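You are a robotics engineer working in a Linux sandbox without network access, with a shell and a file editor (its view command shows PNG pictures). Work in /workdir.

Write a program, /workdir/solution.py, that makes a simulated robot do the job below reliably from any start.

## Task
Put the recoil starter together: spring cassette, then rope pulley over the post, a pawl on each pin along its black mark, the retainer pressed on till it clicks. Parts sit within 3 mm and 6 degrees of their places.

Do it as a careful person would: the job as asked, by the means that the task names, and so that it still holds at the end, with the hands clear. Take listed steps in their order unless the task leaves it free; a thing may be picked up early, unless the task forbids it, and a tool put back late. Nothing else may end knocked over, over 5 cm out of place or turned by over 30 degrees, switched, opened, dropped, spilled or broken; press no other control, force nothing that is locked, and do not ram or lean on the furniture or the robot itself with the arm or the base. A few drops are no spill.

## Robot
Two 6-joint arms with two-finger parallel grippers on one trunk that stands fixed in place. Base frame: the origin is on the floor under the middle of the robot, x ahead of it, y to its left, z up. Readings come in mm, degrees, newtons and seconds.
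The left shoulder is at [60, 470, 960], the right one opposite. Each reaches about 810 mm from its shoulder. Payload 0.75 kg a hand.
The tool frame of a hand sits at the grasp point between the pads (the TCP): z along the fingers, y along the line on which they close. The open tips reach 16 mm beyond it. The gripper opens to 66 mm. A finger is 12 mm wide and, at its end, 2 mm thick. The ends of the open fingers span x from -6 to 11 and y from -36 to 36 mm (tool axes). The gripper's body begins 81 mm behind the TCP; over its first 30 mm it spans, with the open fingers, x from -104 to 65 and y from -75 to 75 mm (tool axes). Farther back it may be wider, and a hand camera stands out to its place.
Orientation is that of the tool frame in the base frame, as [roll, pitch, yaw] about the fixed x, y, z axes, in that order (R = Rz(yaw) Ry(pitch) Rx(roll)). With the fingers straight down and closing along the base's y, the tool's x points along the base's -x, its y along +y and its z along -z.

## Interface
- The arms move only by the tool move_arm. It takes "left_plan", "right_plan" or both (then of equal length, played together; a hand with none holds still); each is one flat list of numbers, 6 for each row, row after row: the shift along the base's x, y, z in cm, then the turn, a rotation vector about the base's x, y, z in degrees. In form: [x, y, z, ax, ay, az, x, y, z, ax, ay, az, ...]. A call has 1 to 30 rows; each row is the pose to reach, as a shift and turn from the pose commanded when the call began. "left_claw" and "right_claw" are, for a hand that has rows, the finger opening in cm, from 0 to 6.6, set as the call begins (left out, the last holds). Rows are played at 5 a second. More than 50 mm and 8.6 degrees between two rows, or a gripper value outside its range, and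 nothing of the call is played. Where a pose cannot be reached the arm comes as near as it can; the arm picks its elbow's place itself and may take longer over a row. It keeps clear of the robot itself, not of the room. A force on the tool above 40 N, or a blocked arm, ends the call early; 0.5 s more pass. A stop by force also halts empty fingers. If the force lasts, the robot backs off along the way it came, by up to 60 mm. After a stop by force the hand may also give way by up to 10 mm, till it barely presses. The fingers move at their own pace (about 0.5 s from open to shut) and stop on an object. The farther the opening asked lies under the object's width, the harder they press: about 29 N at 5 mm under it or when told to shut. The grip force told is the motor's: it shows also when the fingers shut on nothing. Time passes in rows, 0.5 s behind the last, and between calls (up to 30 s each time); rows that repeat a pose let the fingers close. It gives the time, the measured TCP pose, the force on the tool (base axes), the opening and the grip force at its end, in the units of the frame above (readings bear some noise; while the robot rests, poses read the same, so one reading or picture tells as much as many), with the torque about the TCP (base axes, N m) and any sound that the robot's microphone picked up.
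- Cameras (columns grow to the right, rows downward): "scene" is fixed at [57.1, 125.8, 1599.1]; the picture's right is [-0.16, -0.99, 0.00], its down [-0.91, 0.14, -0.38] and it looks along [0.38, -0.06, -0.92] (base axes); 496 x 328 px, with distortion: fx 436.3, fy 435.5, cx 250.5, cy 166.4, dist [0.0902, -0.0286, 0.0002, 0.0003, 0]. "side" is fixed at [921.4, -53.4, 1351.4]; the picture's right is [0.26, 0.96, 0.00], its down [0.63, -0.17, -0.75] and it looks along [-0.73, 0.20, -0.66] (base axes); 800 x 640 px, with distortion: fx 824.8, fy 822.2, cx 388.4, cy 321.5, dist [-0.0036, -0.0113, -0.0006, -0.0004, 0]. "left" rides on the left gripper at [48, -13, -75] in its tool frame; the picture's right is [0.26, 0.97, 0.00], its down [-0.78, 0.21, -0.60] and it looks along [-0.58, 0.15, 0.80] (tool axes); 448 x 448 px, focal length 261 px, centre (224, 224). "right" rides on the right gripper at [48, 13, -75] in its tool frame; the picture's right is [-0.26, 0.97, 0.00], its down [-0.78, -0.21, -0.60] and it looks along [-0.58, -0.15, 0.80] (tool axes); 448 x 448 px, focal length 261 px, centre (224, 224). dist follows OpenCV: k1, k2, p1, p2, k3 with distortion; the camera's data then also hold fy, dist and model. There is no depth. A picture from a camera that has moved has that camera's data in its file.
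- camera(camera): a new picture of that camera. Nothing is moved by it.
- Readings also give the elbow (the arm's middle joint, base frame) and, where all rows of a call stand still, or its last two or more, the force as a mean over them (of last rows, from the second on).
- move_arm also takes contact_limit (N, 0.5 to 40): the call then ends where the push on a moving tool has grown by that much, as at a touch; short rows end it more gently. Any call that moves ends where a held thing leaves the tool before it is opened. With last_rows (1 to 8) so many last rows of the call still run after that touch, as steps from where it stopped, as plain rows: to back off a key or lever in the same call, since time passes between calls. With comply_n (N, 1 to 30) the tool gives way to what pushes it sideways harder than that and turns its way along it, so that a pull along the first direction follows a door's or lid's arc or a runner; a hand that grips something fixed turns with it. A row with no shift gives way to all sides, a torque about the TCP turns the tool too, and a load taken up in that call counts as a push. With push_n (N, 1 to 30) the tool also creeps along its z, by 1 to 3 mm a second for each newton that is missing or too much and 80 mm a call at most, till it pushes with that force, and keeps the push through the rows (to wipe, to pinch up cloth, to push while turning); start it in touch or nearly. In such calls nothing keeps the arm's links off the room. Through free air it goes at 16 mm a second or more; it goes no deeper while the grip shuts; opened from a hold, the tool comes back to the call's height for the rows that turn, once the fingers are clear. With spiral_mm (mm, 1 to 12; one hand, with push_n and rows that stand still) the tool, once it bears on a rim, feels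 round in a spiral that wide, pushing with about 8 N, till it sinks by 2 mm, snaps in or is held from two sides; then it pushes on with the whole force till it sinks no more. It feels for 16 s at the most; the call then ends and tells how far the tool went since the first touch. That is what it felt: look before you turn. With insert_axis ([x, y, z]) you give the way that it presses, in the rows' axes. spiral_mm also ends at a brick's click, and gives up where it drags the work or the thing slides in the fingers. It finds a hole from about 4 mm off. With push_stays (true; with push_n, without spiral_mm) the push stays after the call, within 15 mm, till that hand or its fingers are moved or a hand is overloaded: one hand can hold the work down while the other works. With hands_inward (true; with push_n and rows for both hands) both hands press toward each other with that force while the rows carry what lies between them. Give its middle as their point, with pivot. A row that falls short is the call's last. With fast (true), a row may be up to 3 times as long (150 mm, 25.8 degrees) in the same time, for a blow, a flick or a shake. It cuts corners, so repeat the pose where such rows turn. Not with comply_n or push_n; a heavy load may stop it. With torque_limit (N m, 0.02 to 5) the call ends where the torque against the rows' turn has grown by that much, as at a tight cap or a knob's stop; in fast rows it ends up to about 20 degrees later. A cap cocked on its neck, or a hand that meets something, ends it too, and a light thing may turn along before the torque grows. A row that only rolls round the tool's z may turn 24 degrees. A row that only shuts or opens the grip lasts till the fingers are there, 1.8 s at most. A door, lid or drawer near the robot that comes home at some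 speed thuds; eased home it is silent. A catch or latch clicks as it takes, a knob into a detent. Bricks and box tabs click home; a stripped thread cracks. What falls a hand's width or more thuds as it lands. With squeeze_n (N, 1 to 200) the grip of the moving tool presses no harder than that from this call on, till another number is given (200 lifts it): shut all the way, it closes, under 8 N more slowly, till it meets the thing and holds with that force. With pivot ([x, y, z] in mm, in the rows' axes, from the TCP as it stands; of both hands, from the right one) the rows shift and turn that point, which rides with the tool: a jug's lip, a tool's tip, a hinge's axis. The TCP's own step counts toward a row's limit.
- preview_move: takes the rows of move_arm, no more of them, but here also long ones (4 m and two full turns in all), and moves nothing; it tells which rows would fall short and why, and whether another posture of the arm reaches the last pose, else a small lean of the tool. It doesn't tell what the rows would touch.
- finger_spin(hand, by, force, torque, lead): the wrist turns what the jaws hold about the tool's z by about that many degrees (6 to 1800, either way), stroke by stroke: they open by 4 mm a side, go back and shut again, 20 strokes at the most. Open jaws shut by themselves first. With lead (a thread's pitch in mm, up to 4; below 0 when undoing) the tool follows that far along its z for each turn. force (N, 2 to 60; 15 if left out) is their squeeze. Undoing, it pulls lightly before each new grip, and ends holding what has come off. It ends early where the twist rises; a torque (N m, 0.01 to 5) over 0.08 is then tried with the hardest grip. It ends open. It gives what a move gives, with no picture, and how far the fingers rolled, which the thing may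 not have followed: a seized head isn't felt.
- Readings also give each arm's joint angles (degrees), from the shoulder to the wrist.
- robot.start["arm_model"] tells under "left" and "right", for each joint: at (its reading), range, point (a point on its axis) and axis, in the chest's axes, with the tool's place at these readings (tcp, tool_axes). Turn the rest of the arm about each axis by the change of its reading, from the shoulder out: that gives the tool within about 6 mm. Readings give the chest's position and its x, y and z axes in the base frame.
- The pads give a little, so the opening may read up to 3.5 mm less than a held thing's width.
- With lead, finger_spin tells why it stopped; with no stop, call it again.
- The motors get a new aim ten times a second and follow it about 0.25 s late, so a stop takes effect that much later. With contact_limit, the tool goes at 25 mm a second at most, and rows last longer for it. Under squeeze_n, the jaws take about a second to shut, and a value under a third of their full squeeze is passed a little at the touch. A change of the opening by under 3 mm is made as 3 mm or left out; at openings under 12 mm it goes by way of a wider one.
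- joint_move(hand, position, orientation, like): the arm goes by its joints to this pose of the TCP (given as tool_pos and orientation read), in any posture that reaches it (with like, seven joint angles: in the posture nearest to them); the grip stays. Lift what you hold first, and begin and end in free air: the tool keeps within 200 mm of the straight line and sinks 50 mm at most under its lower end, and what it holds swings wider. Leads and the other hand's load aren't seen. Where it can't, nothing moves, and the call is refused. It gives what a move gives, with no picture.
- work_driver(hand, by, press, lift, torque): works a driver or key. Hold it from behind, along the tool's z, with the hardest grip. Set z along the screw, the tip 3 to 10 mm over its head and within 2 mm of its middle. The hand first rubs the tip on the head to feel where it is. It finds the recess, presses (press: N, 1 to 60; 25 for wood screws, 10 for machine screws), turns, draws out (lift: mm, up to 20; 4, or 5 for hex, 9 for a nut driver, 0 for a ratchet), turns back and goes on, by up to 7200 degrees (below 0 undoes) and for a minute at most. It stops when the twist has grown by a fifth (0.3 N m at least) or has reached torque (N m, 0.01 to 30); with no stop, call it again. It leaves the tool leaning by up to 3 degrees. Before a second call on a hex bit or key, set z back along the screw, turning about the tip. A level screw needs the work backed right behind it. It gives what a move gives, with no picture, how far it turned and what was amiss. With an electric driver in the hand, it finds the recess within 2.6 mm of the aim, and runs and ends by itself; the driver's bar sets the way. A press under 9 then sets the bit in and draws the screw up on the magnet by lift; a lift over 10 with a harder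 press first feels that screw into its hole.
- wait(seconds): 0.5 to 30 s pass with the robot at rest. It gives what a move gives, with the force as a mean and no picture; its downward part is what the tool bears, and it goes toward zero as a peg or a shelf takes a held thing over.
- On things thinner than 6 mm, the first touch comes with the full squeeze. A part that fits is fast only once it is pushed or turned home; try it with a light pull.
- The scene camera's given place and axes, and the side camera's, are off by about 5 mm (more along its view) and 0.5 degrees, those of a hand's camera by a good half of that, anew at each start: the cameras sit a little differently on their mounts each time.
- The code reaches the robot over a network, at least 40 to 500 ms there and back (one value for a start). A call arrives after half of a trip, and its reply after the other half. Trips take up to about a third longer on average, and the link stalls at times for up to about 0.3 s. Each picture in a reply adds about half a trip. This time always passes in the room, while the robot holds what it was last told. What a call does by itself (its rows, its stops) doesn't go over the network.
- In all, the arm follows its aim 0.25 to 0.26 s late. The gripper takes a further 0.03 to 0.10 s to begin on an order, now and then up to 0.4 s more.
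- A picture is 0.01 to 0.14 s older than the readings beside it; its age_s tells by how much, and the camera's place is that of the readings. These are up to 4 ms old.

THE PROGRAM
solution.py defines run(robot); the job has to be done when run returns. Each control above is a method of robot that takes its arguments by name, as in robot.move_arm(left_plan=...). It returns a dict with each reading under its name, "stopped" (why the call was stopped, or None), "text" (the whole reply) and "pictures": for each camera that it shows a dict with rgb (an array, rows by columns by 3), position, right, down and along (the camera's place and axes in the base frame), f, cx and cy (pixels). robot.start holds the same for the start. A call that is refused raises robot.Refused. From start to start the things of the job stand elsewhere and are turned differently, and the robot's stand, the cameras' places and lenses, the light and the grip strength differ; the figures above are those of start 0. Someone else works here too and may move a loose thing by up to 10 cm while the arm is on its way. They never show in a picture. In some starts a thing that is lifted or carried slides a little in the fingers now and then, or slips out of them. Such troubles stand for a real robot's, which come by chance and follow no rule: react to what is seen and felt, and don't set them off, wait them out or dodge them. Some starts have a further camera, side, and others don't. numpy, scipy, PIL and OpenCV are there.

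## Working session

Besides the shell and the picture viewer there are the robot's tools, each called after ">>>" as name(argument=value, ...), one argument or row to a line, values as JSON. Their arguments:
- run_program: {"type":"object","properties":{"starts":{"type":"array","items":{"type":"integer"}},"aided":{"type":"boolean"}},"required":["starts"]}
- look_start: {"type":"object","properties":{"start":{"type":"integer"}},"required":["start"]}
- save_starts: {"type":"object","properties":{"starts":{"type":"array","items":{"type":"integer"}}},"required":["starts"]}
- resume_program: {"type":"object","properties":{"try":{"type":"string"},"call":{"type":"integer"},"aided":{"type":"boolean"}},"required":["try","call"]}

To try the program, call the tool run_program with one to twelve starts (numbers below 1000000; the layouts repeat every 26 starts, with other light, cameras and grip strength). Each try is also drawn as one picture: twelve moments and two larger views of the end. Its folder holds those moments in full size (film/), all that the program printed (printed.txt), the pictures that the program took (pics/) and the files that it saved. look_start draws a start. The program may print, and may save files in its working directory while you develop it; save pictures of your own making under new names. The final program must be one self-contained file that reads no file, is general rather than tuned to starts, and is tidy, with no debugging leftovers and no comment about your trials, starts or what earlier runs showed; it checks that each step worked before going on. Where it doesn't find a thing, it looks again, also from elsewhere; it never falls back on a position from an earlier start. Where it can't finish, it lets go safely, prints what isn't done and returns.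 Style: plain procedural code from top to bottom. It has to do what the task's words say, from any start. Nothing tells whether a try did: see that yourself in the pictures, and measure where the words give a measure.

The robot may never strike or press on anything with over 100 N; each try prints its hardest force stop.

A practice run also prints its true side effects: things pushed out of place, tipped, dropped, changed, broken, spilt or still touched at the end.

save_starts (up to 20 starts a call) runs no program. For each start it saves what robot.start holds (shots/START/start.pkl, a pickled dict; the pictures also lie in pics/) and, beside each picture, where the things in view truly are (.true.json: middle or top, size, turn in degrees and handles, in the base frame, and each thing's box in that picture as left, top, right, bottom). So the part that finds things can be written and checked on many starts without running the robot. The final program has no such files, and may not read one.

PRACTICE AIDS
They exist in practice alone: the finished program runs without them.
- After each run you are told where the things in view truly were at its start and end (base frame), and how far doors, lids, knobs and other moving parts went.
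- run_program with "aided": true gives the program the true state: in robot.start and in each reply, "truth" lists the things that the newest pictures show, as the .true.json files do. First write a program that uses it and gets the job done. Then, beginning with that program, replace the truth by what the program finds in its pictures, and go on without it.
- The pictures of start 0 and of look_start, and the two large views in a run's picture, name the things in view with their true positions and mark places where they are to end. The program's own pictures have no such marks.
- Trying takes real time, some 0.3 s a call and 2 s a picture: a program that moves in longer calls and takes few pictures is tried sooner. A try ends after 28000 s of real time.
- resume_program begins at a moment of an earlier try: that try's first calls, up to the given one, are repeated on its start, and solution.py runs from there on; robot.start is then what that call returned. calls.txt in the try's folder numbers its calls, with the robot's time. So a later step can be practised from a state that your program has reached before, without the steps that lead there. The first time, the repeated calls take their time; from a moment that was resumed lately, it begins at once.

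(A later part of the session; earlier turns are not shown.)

```bash
cd /workdir && cat src/g_job.py
```

```text
# ------------------------------------------------------------------ planning

# For each part: its seat's height in the housing, and how far over the seat its hole gets tight.
SEAT = {"cassette": 4.0, "pulley": 14.0, "pawl": 37.0, "retainer": 47.0}
ENTRY = {"cassette": 42.0, "pulley": 32.0, "pawl": 9.0, "retainer": 8.0}
HOVER = 64.0                # things are carried this high, over the housing's post


def grips(kind, to_seat=True):
    """Ways to hold a part: the tool's pose on it before and after the fingers shut, the opening
    to come with and the width held. A pawl is held across its head with one flank flat on a pad.
    To be seated, that is its inner flank, or the finger would not fit in beside the post."""
    height, opening, width = {"cassette": (1.5, 66, 54.4), "pulley": (14.5, 66, 52.0),
                              "pawl": (3.5, 42, 10.5), "retainer": (6.0, 46, 20.5)}[kind]
    turns = [(spin, 0) for spin in range(0, 360, 15)]
    if kind == "pawl":
        turns = [(spin + side * PAWL_TAPER, side * skew) for spin in (0, 180)
                 for side, skew in ([(-1, 0)] if to_seat else product((-1, 1), (0, 22, 44)))]
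    holds = []
    for (spin, skew), tilt in product(turns, range(-40, 55, 5)):
        corner = 5 * abs(np.sin(np.radians(tilt)))
        tips = max(height, 1 + corner) if kind == "pawl" else height + corner
        shut = pose((0, 0, tips), spin, 180 - tilt) @ pose(-FINGERTIP)
        holds.append(SimpleNamespace(pose=pose(yaw=skew) @ shut, shut=shut, opening=opening, width=width,
                                     tilt=tilt, skew=skew))
    return holds


def seats(world, kind):
    """Where a part may go: its base, and its place on that."""
    if kind != "pawl":
        return [(world.housing, pose((0, 0, SEAT[kind]), yaw)) for yaw in range(0, 360, 15)]
    taken = [thing.place for thing in seated(world) if thing.kind == "pawl"]
    return [(world.pulley, pin) for pin in PINS if all(apart(pin, place) > 10 for place in taken)]


def pin_of(pawl):
    return min(PINS, key=lambda pin: apart(pin, pawl.place))


def off_mark(pawl):
    return yaw_of(inv(pin_of(pawl)) @ pawl.place)


def seat_price(world, arm, frame, grip, solids):
    """The cost of holding a part at its seat. The camera judges best from straight above,
    and an outstretched arm is unsteady."""
    elbow = joints_for(arm, raised(frame @ grip.pose, 30))[2]
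    return (cost(world, arm, frame @ grip.pose, HAND_POINTS, solids) + ((grip.tilt + 26) / 45) ** 2
            + (max(0, 58 - elbow) / 8) ** 2)


def seat_options(world, arm, thing):
    """For each grip that will do, the easiest seat: price, grip, base and place."""
    solids, options, known = cylinders(others(world, thing)), [], {}
    places = [(base, place, base.pose @ place) for base, place in seats(world, thing.kind)]
    sequel = [0] * len(places)
    if thing.kind == "pulley":
        sequel = [min(50, *(seat_price(world, other, frame @ PINS[0], grip, solids)
                            for other in world.arms for grip in grips("pawl")[::2])) for _, _, frame in places]
    for grip in grips(thing.kind):
        prices = []
        for (_, _, frame), extra in zip(places, sequel):
            key = tuple(np.round(frame @ grip.pose, 2).ravel())
            if key not in known:
                known[key] = seat_price(world, arm, frame, grip, solids)
            prices.append(known[key] + 2 * extra)
        if min(prices) < np.inf:
            options.append((min(prices) - 2 * min(sequel), grip, *places[np.argmin(prices)][:2]))
    return options


def pick_price(world, arm, thing, grip):
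    solids = cylinders(others(world, thing))
    on_assembly = apart(thing.pose, world.housing.pose) < 25
    points = HAND_POINTS if on_assembly else hand_points(grip.opening)
    return (cost(world, arm, thing.pose @ grip.pose, points, solids) + (grip.skew / 15) ** 2
            + 0.7 * (not arm.calibrated))


def free_spots(world, thing):
    """Spots with room for a part, where the bench is known to be: between the things on it."""
    corners = [other.pose[:2, 3] for other in world.things if other.pose is not None] + world.stands
    hull = cv2.convexHull(np.array(corners + list(world.clutter[:3, :2]), np.float32))
    solids = np.vstack([cylinders(others(world, thing)), world.clutter])
    return [spot for spot in GRID[::10, ::10].reshape(-1, 2)
            if cv2.pointPolygonTest(hull, tuple(map(float, spot)), True) > RADIUS[thing.kind] - 15
            and (norm(solids[:, :2] - spot, axis=1) - solids[:, 2]).min() > RADIUS[thing.kind] + 28]


def resting_place(world, arm):
    """Where an arm can put back what it holds: where that came from, or near there."""
    thing, grasp = arm.grasp.thing, arm.grasp
    points, solids = hand_points(grasp.width + 16, (thing.kind, grasp.pose)), cylinders(others(world, thing))
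    home = thing.home[:2, 3]
    frames = [pose((*spot, arm.bench), yaw_of(thing.home) + turn)
              for spot in [home] + sorted(free_spots(world, thing), key=lambda spot: norm(spot - home))[:40]
              for turn in range(0, 360, 30)]
    return min(frames, key=lambda frame: cost(world, arm, frame @ inv(grasp.pose), points, solids)
               + norm(frame[:2, 3] - home) / 30)


def plan_relay(world, thing, endings):
    """The easiest way to set a part down where an arm can take it on to its seat."""
    solids, spots, best = cylinders(others(world, thing)), free_spots(world, thing), (np.inf,)
    for arm, (finisher, options) in product(world.arms, endings):
        picks = sorted(((pick_price(world, arm, thing, grip), grip) for grip in grips(thing.kind, False)),
                       key=lambda pick: pick[0])[:12]
        options = sorted(options, key=lambda option: option[0])[:12]
        if not options or picks[0][0] + options[0][0] > best[0]:
            continue
        spots.sort(key=lambda spot: max(distance(arm, spot) - 40, distance(finisher, spot), 480)
                   + 0.1 * norm(spot - thing.pose[:2, 3]))
        for spot, yaw in product(spots[:12:2], range(0, 360, 20)):
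            frame = pose((*spot, arm.bench), yaw)
            first, grip = min(((price + strain(arm, frame @ grip.shut), grip) for price, grip in picks),
                              key=lambda leg: leg[0])
            second, last = min(((option[0] + strain(finisher, frame @ option[1].pose), option[1])
                                for option in options), key=lambda leg: leg[0])
            price = first / 2 + min(second, 30 + distance(finisher, spot) / 20) + 0.7 * (not finisher.calibrated)
            if price < best[0] and all(clearance(world, frame @ hold.shut, hand_points(hold.opening), solids) > 10
                                       for hold in (grip, last)):
                best = price, arm, grip, None, frame
    return best


def plan(world, thing):
    """The next move of a part: arm, grip, base and place; without a base, a stop on the bench."""
    endings = [(arm, seat_options(world, arm, thing)) for arm in world.arms]
    moves = [(price + pick_price(world, arm, thing, grip), arm, grip, base, place)
             for arm, options in endings for price, grip, base, place in options]
    best = min(moves, key=lambda option: option[0], default=(np.inf,))
    easiest = min([option[0] for _, options in endings for option in options], default=np.inf)
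    if best[0] > easiest + 6:
        relay = plan_relay(world, thing, endings)
        note(' direct', best[0], 'relay', relay[0], 'easiest', easiest)
        best = relay if relay[0] + 3 < best[0] else best
    if best[0] == np.inf:
        raise Failure(f"no arm can bring the {thing.kind} to its seat")
    note('PLAN', thing.kind, best[0], best[1].side, 'tilt', best[2].tilt, 'w', best[2].width, 'relay' if best[3] is None else 'seat', best[4][:2, 3], joints_for(best[1], thing.pose @ best[2].pose))
    return best[1:]


# ------------------------------------------------------------------ handling a part

def held_pose(arm):
    return tool_of(arm) @ arm.grasp.pose


def holding(arm):
    return arm.grasp is not None and abs(arm.opening - arm.grasp.width) < 4


def rise(arm, height=HOVER):
    """Lift the fingertips, or the underside of what they hold, to a height over the bench."""
    tool = tool_of(arm)
    lowest = held_pose(arm)[2, 3] if arm.grasp else carry_points(tool, FINGERTIP)[2] - 2
    if arm.bench + height - lowest > 3:
        move(arm, raised(tool, arm.bench + height - lowest), step=9)


def take(world, arm, thing, grip):
    """Come down on a part, looking on the way, grip it and lift it."""
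    thing.measured = False
    set_opening(arm, grip.opening)
    travel(world, arm, raised(thing.pose @ grip.pose, max(35, arm.bench + HOVER - thing.pose[2, 3])))
    floor = thing.pose[2, 3] if apart(thing.pose, world.housing.pose) < RADIUS["housing"] else arm.bench
    for height, span in ((22, 18), (0, 5)):
        picture = behind(hand_picture(arm), ("post", world.housing.pose))
        keep('over_' + thing.kind, arm, picture)
        found, quality = wide_fit(picture, thing.kind, raised(thing.pose, floor - thing.pose[2, 3]), span,
                                  ON_BENCH, NEAR_YAWS.get(thing.kind, (0,)))
        note('  over', quality, to_vector(inv(thing.pose) @ found), found[2, 3] - floor)
        if quality < SEEN:
            raise Failure(f"the {thing.kind} is not where it was")
        thing.pose = level(found)
        goal = thing.pose @ grip.pose
        move(arm, raised(goal, height + 14), raised(goal, height + 2), step=8)
    settle(arm, raised(goal, 2), across=1.2, upright=2, rounds=6)
    lower(arm, goal, FINGERTIP, beyond=0, press=3.5)
    note('  grip at', miss(arm, arm.joints, goal, FINGERTIP))
    in_hand = inv(tool_of(arm)) @ thing.pose
    in_hand[1, 3] = inv(grip.shut)[1, 3]
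    if thing.kind == "pawl":
        in_hand[:3, :3] = inv(grip.shut)[:3, :3]
    for _ in range(2):
        set_opening(arm, 0)
    arm.grasp = SimpleNamespace(thing=thing, pose=in_hand, prior=in_hand, width=grip.width)
    if apart(thing.pose, world.housing.pose) > RADIUS["housing"]:
        thing.home = thing.pose
        world.stands.append(thing.pose[:2, 3])
    note('  width', arm.opening)
    if not holding(arm):
        raise Failure(f"the fingers have missed the {thing.kind}")
    rise(arm)
    picture = hand_picture(arm)
    keep('held_' + thing.kind, arm, picture)
    sight_held(arm, picture)


def sight_held(arm, picture):
    """Measure how the part lies in the fingers; it may have slid."""
    grasp, tool = arm.grasp, tool_of(arm)
    kind = grasp.thing.kind
    if not holding(arm):
        raise Failure(f"the {kind} has slipped out of the fingers")
    found, quality = close_fit(picture, kind, tool @ grasp.prior, (1.5, 1.5, 0.7, 1, 1, 4))
    slid = best_fit([wide_fit(picture, kind, raised(tool @ grasp.prior, drop), 6, (5, 5, 4, 8, 8, 12),
                              NEAR_YAWS.get(kind, (0,))) for drop in (0, -4)])
    note('  held', quality, to_vector(inv(tool @ grasp.prior) @ found), 'loose', slid[1], to_vector(inv(tool @ grasp.prior) @ slid[0]))
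    if slid[1] > quality + 0.12:
        found, quality = slid
        grasp.prior = inv(tool) @ found
    if quality < 0.4:
        keep('heldbad_' + kind, arm, picture)
        raise Failure(f"the {kind} lies badly in the fingers")
    grasp.pose = inv(tool) @ found


def sight_pawl(picture, pin, span, yaws):
    """The pawl that sits on a pin, or None."""
    found, quality = wide_fit(picture, "pawl", pin, span, (2, 2, 1, 0.7, 0.7, 8), yaws)
    note('  pawl on pin', quality, to_vector(inv(pin) @ found))
    return level(found, 9) if quality > SEEN + 0.1 else None


def sight_assembly(world, picture):
    """Measure the housing and what is on it. The pulley turns freely, and so do the pawls."""
    housing = sight_housing(world, picture, (8, 8, 1, 0.5, 0.5, 5))
    if housing is None:
        world.housing.measured = False
        raise Failure("the housing is not where it was")
    place_housing(world, level(housing, 46))
    pulley, pawls = world.pulley, [thing for thing in seated(world) if thing.kind == "pawl"]
    if pulley.base is None:
        return
    clear, seen = behind(picture, ("post", world.housing.pose)), []
    for pawl in pawls:
        found = sight_pawl(clear, pawl.pose, 4.8, range(-30, 31, 6))
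        if found is not None:
            seen.append((pawl, found))
            pawl.pose = found
    found, quality = wide_fit(behind(clear, *[("pawl", pawl.pose) for pawl in pawls]), "pulley", pulley.pose,
                              1.2, (1, 1, 0.7, 0.5, 0.5, 8), (0,) if pawls else range(-24, 25, 3))
    note('  pulley q', quality, to_vector(inv(pulley.pose) @ found))
    found = level(found, 23) if quality > SEEN else pulley.pose
    if seen:
        turns = [wrap(bearing((inv(found) @ frame)[:, 3]) - bearing(pin_of(pawl)[:, 3])) for pawl, frame in seen]
        note('  by pawl', np.array(turns))
        found = found @ pose(yaw=np.mean(turns))
    pulley.place = inv(world.housing.pose) @ found
    for pawl, frame in seen:
        pawl.place = inv(found) @ frame
    place_housing(world, world.housing.pose)


def aim(world, arm, base, place):
    """From one picture of both the part and its seat: the tool pose at which it sits."""
    picture, kind = hand_picture(arm), arm.grasp.thing.kind
    keep('aim_' + kind, arm, picture)
    sight_held(arm, picture)
    sight_assembly(world, behind(picture, (kind, held_pose(arm))))
    target = base.pose @ place
    if kind != "pawl":
        target = pose(target[:3, 3], yaw_of(held_pose(arm)))
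    return target @ inv(arm.grasp.pose)


def release(arm):
    """Open the fingers and lift them away."""
    relax(arm)
    thing = arm.grasp.thing
    thing.pose, thing.measured, arm.grasp = level(held_pose(arm)), False, None
    set_opening(arm, min(WIDE_OPEN, arm.opening + (4 if thing.kind == "pawl" else 16)))
    keep('open_' + thing.kind, arm, hand_picture(arm))
    rise(arm, max(HOVER, thing.pose[2, 3] - arm.bench + 30))
    set_opening(arm, WIDE_OPEN)


def put_down(world, arm, frame):
    """Set the held part on the bench."""
    goal = frame @ inv(arm.grasp.pose)
    travel(world, arm, raised(goal, HOVER))
    move(arm, raised(goal, 8), step=9)
    lower(arm, goal, arm.grasp.pose[:3, 3], beyond=4, press=4)
    release(arm)


def insert(world, arm, base, place):
    """Line the held part up over its post or pin and let it down; if it catches, try again."""
    kind = arm.grasp.thing.kind
    travel(world, arm, raised(base.pose @ place @ inv(arm.grasp.pose), ENTRY[kind] + 21))
    goal = aim(world, arm, base, place)
    move(arm, raised(goal, ENTRY[kind] + 13), step=6)
    settle(arm, raised(goal, ENTRY[kind] + 13), arm.grasp.pose[:3, 3], across=1.2, upright=2)
    for along, across in ((0, 0), (0, 0), (0.9, 0), (-0.9, 0), (0, 0.9), (0, -0.9), (1.8, 0), (-1.8, 0)):
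        shift = pose(pose(yaw=yaw_of(goal))[:3, :3] @ (along, across, ENTRY[kind] + 3.5))
        for _ in range(4):
            move(arm, shift @ goal, step=3)
            settle(arm, shift @ goal, arm.grasp.pose[:3, 3], across=0.4, upright=1.3)
            goal = aim(world, arm, base, place)
            error = miss(arm, arm.joints, shift @ goal, arm.grasp.pose[:3, 3])
            note('  lined', error)
            if norm(error[:2]) < 0.6 and norm(error[3:]) < 3:
                break
        height = lower(arm, goal, arm.grasp.pose[:3, 3], beyond=0.5 if kind == "pawl" else 4, press=7)
        note('  LOWERED', kind, height)
        if height < (5 if kind == "retainer" else 2.5):
            return goal
        move(arm, raised(tool_of(arm), ENTRY[kind] + 3.5 - height), step=4, free=False)
        goal = aim(world, arm, base, place)
    raise Failure(f"the {kind} does not go on")


def turn_to_mark(world, arm, pawl):
    """Swing a pawl round its pin: the fingers close in loosely on its tip, over the mark's."""
    solids = cylinders(others(world, pawl))
    for _ in range(6):
        if abs(off_mark(pawl)) < 2.5:
            return
        note('  OFF MARK', off_mark(pawl))
        swing = pose(yaw=off_mark(pawl) - np.clip(off_mark(pawl), -30, 30))
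        holds = [(pin_of(pawl) @ swing @ pose((PAWL_LENGTH + 2, 0, 0), PAWL_TAPER), grip) for grip in grips("pawl")]
        place, grip = min(holds, key=lambda hold: seat_price(world, arm, world.pulley.pose @ hold[0], hold[1], solids))
        set_opening(arm, 36)
        travel(world, arm, raised(world.pulley.pose @ place @ grip.pose, 26))
        for height, across in ((12, 1.2), (1, 0.8), (1, 0.4)):
            picture = hand_picture(arm)
            keep('pinch_pawl', arm, picture)
            sight_assembly(world, picture)
            goal = raised(world.pulley.pose @ place @ grip.pose, height)
            move(arm, goal, step=4)
            settle(arm, goal, across=across, upright=1.3)
        note('  pinch at', to_vector(inv(goal) @ tool_of(arm)))
        for opening in (14, 7, 24):
            set_opening(arm, opening)
            keep('pinched_pawl', arm, hand_picture(arm))
        rise(arm)
        set_opening(arm, WIDE_OPEN)
        picture = hand_picture(arm)
        keep('after_pawl', arm, picture)
        sight_assembly(world, picture)
    raise Failure("a pawl does not come to lie along its mark")


def press_home(arm, goal):
    """Press the held retainer down until it clicks."""
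    for force in (18, 24, 30):
        send(arm, [arm.command] * 20, push_n=force, insert_axis=[0, 0, -1])
        heard = arm.reply["text"]
        note('  push', force, -miss(arm, arm.joints, goal, arm.grasp.pose[:3, 3]), heard[heard.find('heard'):][:60])
        if "snap" in heard or "click" in heard:
            return True
    return False


def check_seat(world, arm, thing, base, place):
    """Look at a part that has been let go. It counts as seated only if it lies at its place."""
    picture = hand_picture(arm)
    keep('after_' + thing.kind, arm, picture)
    sight_assembly(world, behind(picture, (thing.kind, thing.pose)))
    target = pose((base.pose @ place)[:3, 3], yaw_of(thing.pose))
    if thing.kind == "pawl":
        picture = behind(picture, ("post", world.housing.pose))
    found, quality = wide_fit(picture, thing.kind, target, 4, (3, 3, 2, 1.5, 1.5, 8), ALL_YAWS.get(thing.kind, (0,)))
    error = to_vector(inv(target) @ found)
    note('  CHECK', thing.kind, quality, error)
    if quality < SEEN - 0.1:
        raise Failure(f"the {thing.kind} is not to be seen at its place")
    thing.pose, thing.measured = level(found), True
    if norm(error[:3]) > 2.7 or norm(error[3:5]) > 4:
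        raise Failure(f"the {thing.kind} does not lie at its place")
    thing.base, thing.place = base, inv(base.pose) @ thing.pose


# ------------------------------------------------------------------ the job

def recover(world):
    """After a mishap, put back what a hand still holds and lift the hands clear."""
    for arm in world.arms:
        if arm.parked:
            continue
        set_opening(arm, 0 if holding(arm) else min(WIDE_OPEN, arm.opening + 16))
        if holding(arm):
            rise(arm)
            if not world.housing.measured:
                survey(world)
            put_down(world, arm, resting_place(world, arm))
        arm.grasp = None
        rise(arm)


def install(world, kind):
    """Bring a part of this kind to its seat."""
    if not world.housing.measured:
        find_housing(world)
    for _ in range(4):
        thing = find(world, kind)
        arm, grip, base, place = plan(world, thing)
        use(world, arm)
        take(world, arm, thing, grip)
        if base is not None:
            break
        put_down(world, arm, place)
    else:
        raise Failure(f"the {kind} cannot be brought within reach")
    goal = insert(world, arm, base, place)
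    if kind == "retainer" and not press_home(arm, goal):
        raise Failure("the retainer does not click")
    release(arm)
    check_seat(world, arm, thing, base, place)
    if kind == "pawl":
        for pawl in seated(world)[2:]:
            note('  MARK', off_mark(pawl))
            turn_to_mark(world, arm, pawl)


def to_do(world):
    return [thing.kind for thing in sorted(world.things[1:], key=lambda thing: SEAT[thing.kind]) if thing.base is None]


def run(robot):
    world = new_world(robot)
    tries, mishap = 0, None
    while to_do(world) and tries < 3:
        try:
            if mishap:
                recover(world)
            install(world, to_do(world)[0])
            tries, mishap = 0, None
        except (Failure, robot.Refused) as trouble:
            print(f"{to_do(world)[0]}: {trouble}")
            tries, mishap = tries + 1, trouble
    if mishap:
        recover(world)
    for arm in world.arms:
        park(world, arm)
    print("Not done: " + ", ".join(to_do(world)) if to_do(world) else "The starter is assembled.")
```

```bash
cd /workdir && cat src/c_see.py src/d_find.py
```

```text
# ------------------------------------------------------------------ the parts

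BENCH_HEIGHT = 702.0        # first guess; each arm measures it
PIN_RADIUS, MARK_ANGLE = 17.0, 101.9
PAWL_HEAD, PAWL_TIP, PAWL_LENGTH = 6.1, 2.55, 19.0
PAWL_TAPER = np.degrees(np.arcsin((PAWL_HEAD - PAWL_TIP) / PAWL_LENGTH))
PINS = [pose(yaw=turn) @ pose((PIN_RADIUS, 0, 23), MARK_ANGLE) for turn in (0, 180)]

# upright cylinders that make up each thing: x, y, radius, bottom, top
BODY = {
    "housing": [(0, 0, 66, 0, 23), (0, 72, 34, 0, 28), (0, 0, 7, 0, 55)],
    "post": [(0, 0, 7, 37, 46), (0, 0, 4.5, 46, 55)],
    "cassette": [(0, 0, 27.5, 0, 10)],
    "pulley": [(0, 0, 39, 0, 13.3), (0, 0, 26.6, 13, 23), (17, 0, 2.5, 23, 32), (-17, 0, 2.5, 23, 32)],
    "pawl": [(0, 0, 6.2, 0, 9), (7, 0, 5, 0, 9), (13, 0, 3.9, 0, 9), (19, 0, 2.7, 0, 9)],
    "retainer": [(0, 0, 21, 0, 3), (0, 0, 11, 3, 14)],
}

# An edge is a row of: point, tangent, outward direction, colour channel, sign of the
# channel's step outward (0: either), and the side of the thing on which it shows.
LIGHT, RED, WARM = 0, 1, 2
ANY, NEAR, FAR, FOOT = range(4)


def outline(points, outward, z, channel, sign, side=ANY):
    ones = np.ones(len(points))
    return np.c_[points, z * ones, -outward[:, 1], outward[:, 0], 0 * ones, outward, 0 * ones,
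                 np.outer(ones, (channel, sign, side))]


def ring(radius, count):
    outward = heading((np.arange(count) + 0.5) * 360 / count)
    return radius * outward, outward


def teardrop(head, tip, length, frame=np.eye(4)):
    flank = np.degrees(np.arccos((head - tip) / length))
    shares = (np.arange(12) + 0.5) / 12
    angles = np.r_[flank + shares * (360 - 2 * flank), flank * np.linspace(-0.85, 0.85, 7),
                   [flank] * 12, [-flank] * 12]
    along = np.r_[np.zeros(12), np.ones(7), shares, shares][:, None]
    points = along * (length, 0) + (head + (tip - head) * along) * heading(angles)
    return points @ frame[:2, :2].T + frame[:2, 3], heading(angles) @ frame[:2, :2].T


def vents():
    along = np.array([39.4, 42.7, 46, 39.4, 42.7, 46, 36.1, 49.35])
    outward = np.array([(0, 1)] * 3 + [(0, -1)] * 3 + [(-1, 0), (1, 0)])
    points = np.c_[along, 1.53 * outward[:, 1]]
    turns = [pose(yaw=angle)[:2, :2].T for angle in range(0, 360, 15)]
    return np.vstack([points @ t for t in turns]), np.vstack([outward @ t for t in turns])


def flanks(radius, heights, eye, channel):
    """The outlines of a dark upright cylinder as seen from the eye."""
    spread = np.degrees(np.arccos(min(1, radius / norm(eye[:2]))))
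    return np.array([(*radius * out, z, 0, 0, 1, *out, 0, channel, 1, ANY)
                     for out in heading(bearing(eye) + np.array([spread, -spread])) for z in heights])


EDGES = {
    "housing": np.vstack([
        outline(*ring(55.7, 72), 22, RED, -1, FAR), outline(*ring(55.7, 72), 22, LIGHT, 0, NEAR),
        outline(*ring(52.1, 72), 22, LIGHT, 1, FAR), outline(*ring(52.1, 72), 22, LIGHT, 0, NEAR),
        outline(*vents(), 4, RED, 1), outline(*ring(3.3, 12), 55, LIGHT, 0)]),
    "cassette": np.vstack([
        outline(*ring(27.4, 72), 10.2, LIGHT, 0, FAR), outline(*ring(27.5, 72), 0, LIGHT, 0, FOOT),
        outline(*ring(7.6, 32), 10.2, LIGHT, 1)]),
    "pulley": np.vstack([
        outline(*ring(38.9, 60), 13.3, LIGHT, 0), outline(*ring(26.6, 48), 23, LIGHT, -1),
        outline(*ring(7.6, 20), 23, LIGHT, 1),
        *[outline(*teardrop(6.6, 3.0, 18.9, pin), 23, LIGHT, 1) for pin in PINS]]),
    "pawl": np.vstack([
        outline(*teardrop(PAWL_HEAD, PAWL_TIP, PAWL_LENGTH), 9, WARM, -1, FAR),
        outline(*teardrop(PAWL_HEAD, PAWL_TIP, PAWL_LENGTH), 9, LIGHT, 0, NEAR),
        outline(*teardrop(PAWL_HEAD, PAWL_TIP, PAWL_LENGTH), 0, WARM, -1, FOOT),
        outline(*ring(2.93, 16), 9, LIGHT, 1)]),
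    "retainer": np.vstack([
        outline(*ring(20.9, 56), 2.9, WARM, -1, FAR), outline(*ring(20.9, 56), 2.9, LIGHT, 0, NEAR),
        outline(*ring(20.9, 56), 0, WARM, -1, FOOT), outline(*ring(10.95, 32), 14, LIGHT, 0),
        outline(*ring(10.95, 32), 2.9, LIGHT, 1, NEAR), outline(*ring(4.95, 20), 14, LIGHT, 1)]),
}

EDGES["coils"] = np.vstack([EDGES["cassette"], *[
    outline(*ring(11.35 + 1.991 * coil + 0.43 * sign, 16 + coil), 10.2, LIGHT, sign)
    for coil in range(8) for sign in (1, -1)]])

# edges of the left hand's open fingers in the tool frame: from, to, outward, samples
FINGER_LINES = [
    ((10.09, -33.4, 14.47), (20.04, -40, -20.22), (1, 0, 0), 14),
    ((6.32, -32.83, 16.3), (0.38, -32.76, 16.3), (0, 1, 0), 6),
    ((-1.67, -33, 13.72), (-6.17, -33, -40.1), (-1, 0, 0), 14),
    ((8.67, 35.3, 16.49), (17.72, 40, -16.47), (1, 0, 0), 14),
    ((6.08, 32.66, 16.3), (0.32, 32.65, 16.3), (0, -1, 0), 6),
    ((-2.4, 33, 11.77), (-11.28, 33, -30.85), (-1, 0, 0), 14)]
EDGES["left"] = np.array([(*point, *np.subtract(b, a) / norm(np.subtract(b, a)), *out, LIGHT, 1, ANY)
                          for a, b, out, count in FINGER_LINES for point in np.linspace(a, b, count)])
EDGES["right"] = EDGES["left"] * [1, -1, 1, 1, -1, 1, 1, -1, 1, 1, 1, 1]
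FINGER = np.array([(-1.9, 0, 16.4), (8.4, 0, 16.4), (8.4, 2, 16.4), (-23, 5.6, -50), (29, 11, -50),
                   (18, 30, -50), (-23, 30, -50)])


def visible_edges(kind, eye):
    """The edges of a thing that it does not hide itself from an eye in its own frame."""
    edges = EDGES[kind]
    if kind == "housing":
        edges = np.vstack([edges, flanks(7, np.linspace(7, 42, 12), eye, RED)])
    elif kind == "retainer":
        edges = np.vstack([edges, flanks(10.95, np.linspace(5, 12, 5), eye, LIGHT)])
    flat, z, sight = edges[:, :2], edges[:, 2:3], eye - edges[:, :3]
    facing = (sight * edges[:, 6:9]).sum(1) / norm(sight, axis=1)
    shown = np.choose(edges[:, 11].astype(int), [True, facing > 0.15, facing < 0, facing >= 0])
    slope = sight[:, :2] / sight[:, 2:]
    if kind == "housing":
        shown &= (z[:, 0] > 21) | (norm(flat + slope * (22 - z), axis=1) < 51)
    for x, y, radius, bottom, top in {"housing": BODY["housing"][2:], "pulley": BODY["pulley"][1:],
                                      "retainer": BODY["retainer"][1:]}.get(kind, []):
        offset = flat - (x, y)
        rise = -(offset * slope).sum(1, keepdims=True) / ((slope ** 2).sum(1, keepdims=True) + 1e-9)
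        rise = np.clip(rise, np.maximum(bottom - z, 0), np.maximum(top - z, 0))
        shown &= ~((z[:, 0] < top - 1) & (norm(offset, axis=1) > radius + 0.7)
                   & (norm(offset + slope * rise, axis=1) < radius + 0.7))
    return edges[shown]


# ------------------------------------------------------------------ measuring in pictures

def prepare(raw):
    """A picture with its camera's pose, its colour channels and a mask of hidden pixels."""
    u, _, vt = np.linalg.svd(np.c_[raw["right"], raw["down"], raw["along"]])
    red, green, blue = cv2.split((raw["rgb"].astype(np.float32) / 255) ** 2.2)
    return SimpleNamespace(
        rgb=raw["rgb"], camera=rigid(u @ vt, raw["position"]), hidden=np.zeros(red.shape, np.uint8),
        focal=np.array([raw["f"], raw.get("fy", raw["f"])]), dist=raw.get("dist", (0, 0)),
        centre=np.array([raw["cx"], raw["cy"]]) - 0.5,
        channels=[(red + green + blue) / 3, red - (green + blue) / 2, red - 2 * blue])


def project(picture, frame, points):
    """The pixels of points that are given in a frame."""
    seen = carry_points(inv(picture.camera) @ frame, points)
    flat = seen[..., :2] / np.maximum(seen[..., 2:], 1)
    square = np.minimum((flat ** 2).sum(-1, keepdims=True), 2)
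    return flat * (1 + picture.dist[0] * square + picture.dist[1] * square ** 2) * picture.focal + picture.centre


def hide_hull(mask, pixels):
    hull = cv2.convexHull(np.round(pixels).astype(np.int32))
    cv2.fillConvexPoly(mask, hull, 1)
    cv2.polylines(mask, [hull], True, 1, 5)


def behind(picture, *things):
    """A copy of the picture in which what these things cover counts as hidden."""
    copy = SimpleNamespace(**{**vars(picture), "hidden": picture.hidden.copy()})
    for kind, frame in things:
        for x, y, radius, bottom, top in BODY[kind]:
            points = [(*point, z) for point in ring(radius, 24)[0] + (x, y) for z in (bottom, top)]
            hide_hull(copy.hidden, project(picture, frame, points))
    return copy


def hand_picture(arm):
    """A new picture of an arm's camera, with the fingers hidden."""
    picture = prepare(arm.robot.camera(camera=arm.side)["pictures"][arm.side])
    tool = tool_of(arm)
    picture.camera = tool @ arm.mount
    for way in (1, -1):
        finger = (FINGER + (0, arm.opening / 2 + (1.2 if arm.grasp else 0), 0)) * (1, way, 1)
        hide_hull(picture.hidden, project(picture, tool, finger))
    return picture


def edges_in_view(picture, kind, frame):
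    """A thing's edges that can be seen, with their pixels and outward normals in the picture."""
    edges = visible_edges(kind, (inv(frame) @ picture.camera)[:3, 3])
    pixels, ahead, outside = (project(picture, frame, edges[:, :3] + step)
                              for step in (0, 0.01 * edges[:, 3:6], 0.01 * edges[:, 6:9]))
    normals = (ahead - pixels)[:, ::-1] * (-1, 1)
    normals /= norm(normals, axis=1, keepdims=True) + 1e-12
    normals[(normals * (outside - pixels)).sum(1) < 0] *= -1
    keep = ((pixels > 4) & (pixels < np.array(picture.hidden.shape[::-1]) - 5)).all(1)
    columns, rows = np.round(pixels[keep]).astype(int).T
    keep[keep] = picture.hidden[rows, columns] == 0
    return edges[keep], pixels[keep], normals[keep]


def seek_edges(picture, edges, pixels, normals, reach):
    """For each edge, how far along its normal the picture shows it, and how clearly."""
    steps, index = np.arange(-reach - 1, reach + 1.01, 0.5), np.arange(len(edges))
    samples = 0
    for aside in (-0.7, 0, 0.7):
        grid = (pixels + aside * normals[:, ::-1] * (-1, 1))[:, None] + normals[:, None] * steps[:, None]
        samples += np.stack([cv2.remap(channel, grid.astype(np.float32), None, cv2.INTER_CUBIC)
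                             for channel in picture.channels]) / 3
    profile = samples[edges[:, 9].astype(int), index]
    slope = (profile[:, 2:] - profile[:, :-2]) / (samples[LIGHT].mean(1, keepdims=True) + 0.01)
    slope = np.where(edges[:, 10:11] == 0, np.abs(slope), slope * edges[:, 10:11])
    middle = slope[:, 1:-1]
    merit = ((middle >= slope[:, 2:]) & (middle > slope[:, :-2])) * np.sqrt(np.maximum(middle, 0))
    best = (merit * np.exp(-0.5 * (steps[2:-2] / reach) ** 2)).argmax(1)
    before, peak, after = (slope[index, best + k] for k in range(3))
    found = merit.max(1) > 0
    offsets = steps[best + 2] + 0.25 * (before - after) / np.minimum(before - 2 * peak + after, -1e-9)
    return np.where(found, offsets, 0), np.where(found, peak, 0)


def fit(picture, kind, guess, doubt, reaches=(5, 3, 2, 2, 1.5, 1.5), start=None):
    """Draw a thing's pose onto its edges in the picture. doubt tells how far each of the six
    numbers of the guess may be off. Gives the pose and its quality: the share of edges that
    agree, less if the pose has strayed beyond belief."""
    frame = guess if start is None else start
    for reach in reaches:
        edges, pixels, normals = edges_in_view(picture, kind, frame)
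        if len(edges) < 20:
            return guess, 0.0
        offsets, strength = seek_edges(picture, edges, pixels, normals, reach)
        shift = np.stack([((project(picture, frame, edges[:, :3] + 0.01 * axis) - pixels) * normals).sum(1)
                          for axis in np.eye(3)], 1) / 0.01
        effect = np.c_[shift, np.radians(np.cross(edges[:, :3], shift))]
        pull, strayed = (0.4 * reach / np.array(doubt)) ** 2, to_vector(inv(guess) @ frame)
        trust, change = np.clip(strength / 0.15, 0, 1) * (strength > 0.03), np.zeros(6)
        for power in (1, 1, 1, 2, 2, 2):
            weights = trust / (1 + ((offsets - effect @ change) / (reach / 4)) ** 2) ** power
            change = np.linalg.solve(effect.T * weights @ effect + np.diag(pull),
                                     effect.T * weights @ offsets - pull * strayed)
        frame = frame @ from_vector(change)
    excess = max(0, norm(to_vector(inv(guess) @ frame) / doubt) - 2.5)
    return frame, np.mean((np.abs(offsets - effect @ change) < 0.7) & (trust > 0)) - 0.15 * excess


def search(picture, kind, guess, span, yaws=(0,)):
    """Slide and turn a thing in its plane; gives the few poses at which its edges match best."""
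    light = cv2.GaussianBlur(picture.channels[LIGHT], (0, 0), 4) + 0.01
    slopes = np.stack([np.dstack(np.gradient(cv2.GaussianBlur(channel, (0, 0), 1.6))[::-1])
                       for channel in picture.channels]) / light[..., None]
    slopes *= (picture.hidden == 0)[..., None] / np.sqrt((slopes ** 2).sum(-1, keepdims=True) + 0.0016)
    steps = np.linspace(-span, span, 2 * int(span / 1.2) + 1)
    shifts = np.array([(x, y, 0) for x in steps for y in steps])
    scores = np.full((len(yaws), len(shifts)), -1.0)
    for row, yaw in zip(scores, yaws):
        frame = guess @ pose(yaw=yaw)
        edges, _, normals = edges_in_view(picture, kind, frame)
        if len(edges):
            pixels = np.round(project(picture, frame, edges[:, :3] + shifts[:, None])).astype(int)
            pixels = pixels.clip(0, np.array(light.shape[::-1]) - 1)
            match = (slopes[edges[:, 9].astype(int), pixels[..., 1], pixels[..., 0]] * normals).sum(-1)
            row[:] = np.where(edges[:, 10] == 0, np.abs(match) / 2, match * edges[:, 10]).sum(1) / (len(edges) + 20)
    found = []
    while len(found) < 3 and scores.max() > -2:
        turn, shift = np.unravel_index(scores.argmax(), scores.shape)
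        found.append(guess @ pose(yaw=yaws[turn]) @ pose(shifts[shift]))
        scores[np.outer(np.abs(np.array(yaws) - yaws[turn]) < 25, norm(shifts - shifts[shift], axis=1) < 3)] = -2
    return found


def best_fit(fits):
    return max(fits, key=lambda found: found[1])


def close_fit(picture, kind, guess, doubt):
    """Fit a thing near a good guess. From close by, the cassette's coils help its faint outline."""
    found = fit(picture, kind, guess, doubt)
    if kind != "cassette" or norm(picture.camera[:3, 3] - guess[:3, 3]) > 205:
        return found
    return best_fit([fit(picture, "coils", guess, doubt, (2, 1.5, 1.5, 1.5), start @ pose((x, y, 0)))
                     for start in (guess, found[0]) for x, y in ((0, 0), (1, 0), (-1, 0), (0, 1), (0, -1))])


def wide_fit(picture, kind, guess, span, doubt, yaws=(0,)):
    """Search for a thing round a rough guess, then fit it."""
    best = guess, 0.0
    for candidate in search(picture, kind, guess, span, yaws):
        if best[1] < 0.85:
            best = best_fit([best, close_fit(picture, kind, candidate, doubt)])
    return best


def find_mount(arm, pictures):
    """The camera's true place on the hand, from the edges of the open fingers. These are dark
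    and stay put, so they stand out in the lightest pixels of several pictures."""
    lightest = SimpleNamespace(**vars(pictures[0]))
    lightest.camera, lightest.hidden = arm.given_mount, 0 * lightest.hidden
    lightest.channels = [np.max([picture.channels[LIGHT] for picture in pictures], 0)]
    fingers, quality = best_fit([fit(lightest, arm.side, pose(shift), (4, 4, 4, 0.3, 0.3, 0.3), (10, 6, 4, 2, 1.5))
                                 for shift in product((0, -5, 5), repeat=3)])
    note('mount', quality, to_vector(fingers))
    return inv(fingers) @ arm.given_mount, quality


# ------------------------------------------------------------------ finding things

CELL = 2.0
GRID = np.stack(np.meshgrid(np.arange(160, 820, CELL), np.arange(-440, 560, CELL), indexing="ij"), -1)


def within(spot, radius):
    return norm(GRID - spot, axis=2) < radius


def plan_view(picture, height):
    """What lies at a height over the bench, as seen from above: its lightness, its redness and
    its blueness, each against the usual value, and the share of it that the picture shows."""
    points = np.dstack([GRID, np.full(GRID.shape[:2], BENCH_HEIGHT + height)])
    pixels = project(picture, np.eye(4), points).astype(np.float32)
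    sight = points - picture.camera[:3, 3]
    shown = cv2.remap(1 - picture.hidden, pixels, None, cv2.INTER_NEAREST) > 0
    shown &= (sight @ picture.camera[:3, 2] > 40) & (-sight[..., 2] > 0.35 * norm(sight, axis=2))
    blur = 0.9 * picture.focal[0] / (picture.camera[2, 3] - BENCH_HEIGHT)
    colours = np.log(cv2.GaussianBlur(picture.rgb.astype(np.float32), (0, 0), blur) + 4)
    red, green, blue = cv2.split(cv2.remap(colours, pixels, None, cv2.INTER_LINEAR))
    layers = [(red + green + blue) / 3, red - green, blue - green]
    if shown.any():
        layers = [layer - np.median(layer[shown]) for layer in layers]
    return [layer * shown for layer in layers] + [shown.astype(np.float32)]


def stencil(radius):
    steps = CELL * np.arange(-(radius // CELL), radius // CELL + 1)
    return np.stack(np.meshgrid(steps, steps, indexing="ij"), -1)


def ring_mean(layer, inner, outer):
    distance = norm(stencil(outer), axis=2)
    kernel = (distance >= inner) & (distance <= outer)
    return cv2.filter2D(layer, -1, kernel / kernel.sum())


def ramp(layer, low, high):
    return np.clip((layer - low) / (high - low), 0, 1)


def stands_out(layer, inner, outer, gap):
    """By how much a ring or disc exceeds its surroundings, even their higher parts."""
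    around = [ring_mean(value, outer + gap, outer + gap + 8) for value in (layer, layer ** 2)]
    return ring_mean(layer, inner, outer) - around[0] - 0.7 * np.sqrt(np.maximum(around[1] - around[0] ** 2, 0))


def red_paint(view):
    return ramp(view[1] + view[2].clip(max=0), 0.1, 0.35)


def black_paint(view):
    return ramp(-view[0], 0.1, 0.5) * (1 - red_paint(view))


def likeness(picture, kind):
    """How much each spot of the bench looks like a kind of thing; about 1 for a clear one."""
    light, red, blue, shown = view = plan_view(picture, {"housing": 14, "pulley": 23}.get(kind, 7))
    if kind == "housing":
        paint = red_paint(view) + 0.3 * (1 - shown)
        return (ring_mean(paint, 47, 58) - ring_mean(paint, 70, 82)) / 0.75
    if kind == "retainer":
        return stands_out(ramp(-blue - red.clip(min=0), 0, 0.4), 8, 18, 8) / 0.7
    if kind == "pawl":
        return stands_out(ramp(np.minimum(1.5 * red, -blue), 0, 0.5), 0, 6, 11) / 0.6
    if kind == "cassette":
        steel = stands_out((blue - red).clip(-0.05, 0.2), 9, 24, 8) / 0.1
        return np.minimum(steel, 1) * (0.4 + 0.6 * ramp(ring_mean(light, 11, 20) - ring_mean(light, 0, 5), -0.05, 0.2))
    spots, light = stencil(26), light.clip(-1, 0.5)
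    inside = norm(spots, axis=2) <= 26
    spread = np.sqrt(np.maximum(ring_mean(light ** 2, 0, 26) - ring_mean(light, 0, 26) ** 2, 0) + 0.02)
    best = 0
    for yaw in range(0, 180, 15):
        marks = [(0, 0, 7.6)] + [(*(pose(yaw=yaw) @ pin @ (x, 0, 0, 1))[:2], radius)
                                 for pin in PINS for x, _, radius, _, _ in BODY["pawl"]]
        white = np.min([norm(spots - (x, y), axis=2) > radius for x, y, radius in marks], 0)
        kernel = inside * (white - white[inside].mean()) / white[inside].std() / inside.sum()
        best = np.maximum(best, cv2.filter2D(light, -1, kernel))
    return best / spread / 0.7


def clutter_likeness(picture):
    """Evidence for and against the bottle, the funnel and a carton at each spot."""
    foot, middle, shoulder, cap = (plan_view(picture, height) for height in (6, 72, 135, 194))
    disc = (norm(stencil(30), axis=2) <= 30).astype(np.uint8)

    def solid(view):
        return cv2.morphologyEx(red_paint(view), cv2.MORPH_CLOSE, disc)

    def brown(view):
        return ramp(view[1] - view[2], 0, 0.25) * (1 - red_paint(view))

    def vote(colour, view, radius):
        return ring_mean((2 * colour(view) - 1) * view[3], 0, radius)

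    return {"bottle": (sum(vote(solid, view, 34) for view in (foot, middle, shoulder)) + vote(black_paint, cap, 16)) / 4,
            "funnel": vote(red_paint, foot, 44) - 2 * ring_mean(solid(foot), 52, 62),
            "carton": (vote(brown, foot, 52) + vote(brown, middle, 52)) / 2}


def handle_yaw(picture, spot):
    """The housing's yaw, from the black starter handle at its side."""
    view = plan_view(picture, 18)
    black = black_paint(view) * ramp(-view[0], 0.3, 1)
    outward = norm(GRID - spot, axis=2)
    near = (outward > 66) & (outward < 90)
    ways = (GRID - spot)[near] / outward[near, None]
    return max(range(0, 360, 5), key=lambda yaw: black[near][ways @ heading(yaw + 90) > 0.93].sum())


def peaks(scores, spacing, least, count=4):
    """The best spots of a map, in their order, as pairs of score and place."""
    scores, found = scores.copy(), []
    while len(found) < count and scores.max() > least:
        spot = GRID.reshape(-1, 2)[scores.argmax()]
        found.append((scores.max(), spot))
        scores[within(spot, spacing)] = 0
    return found
```

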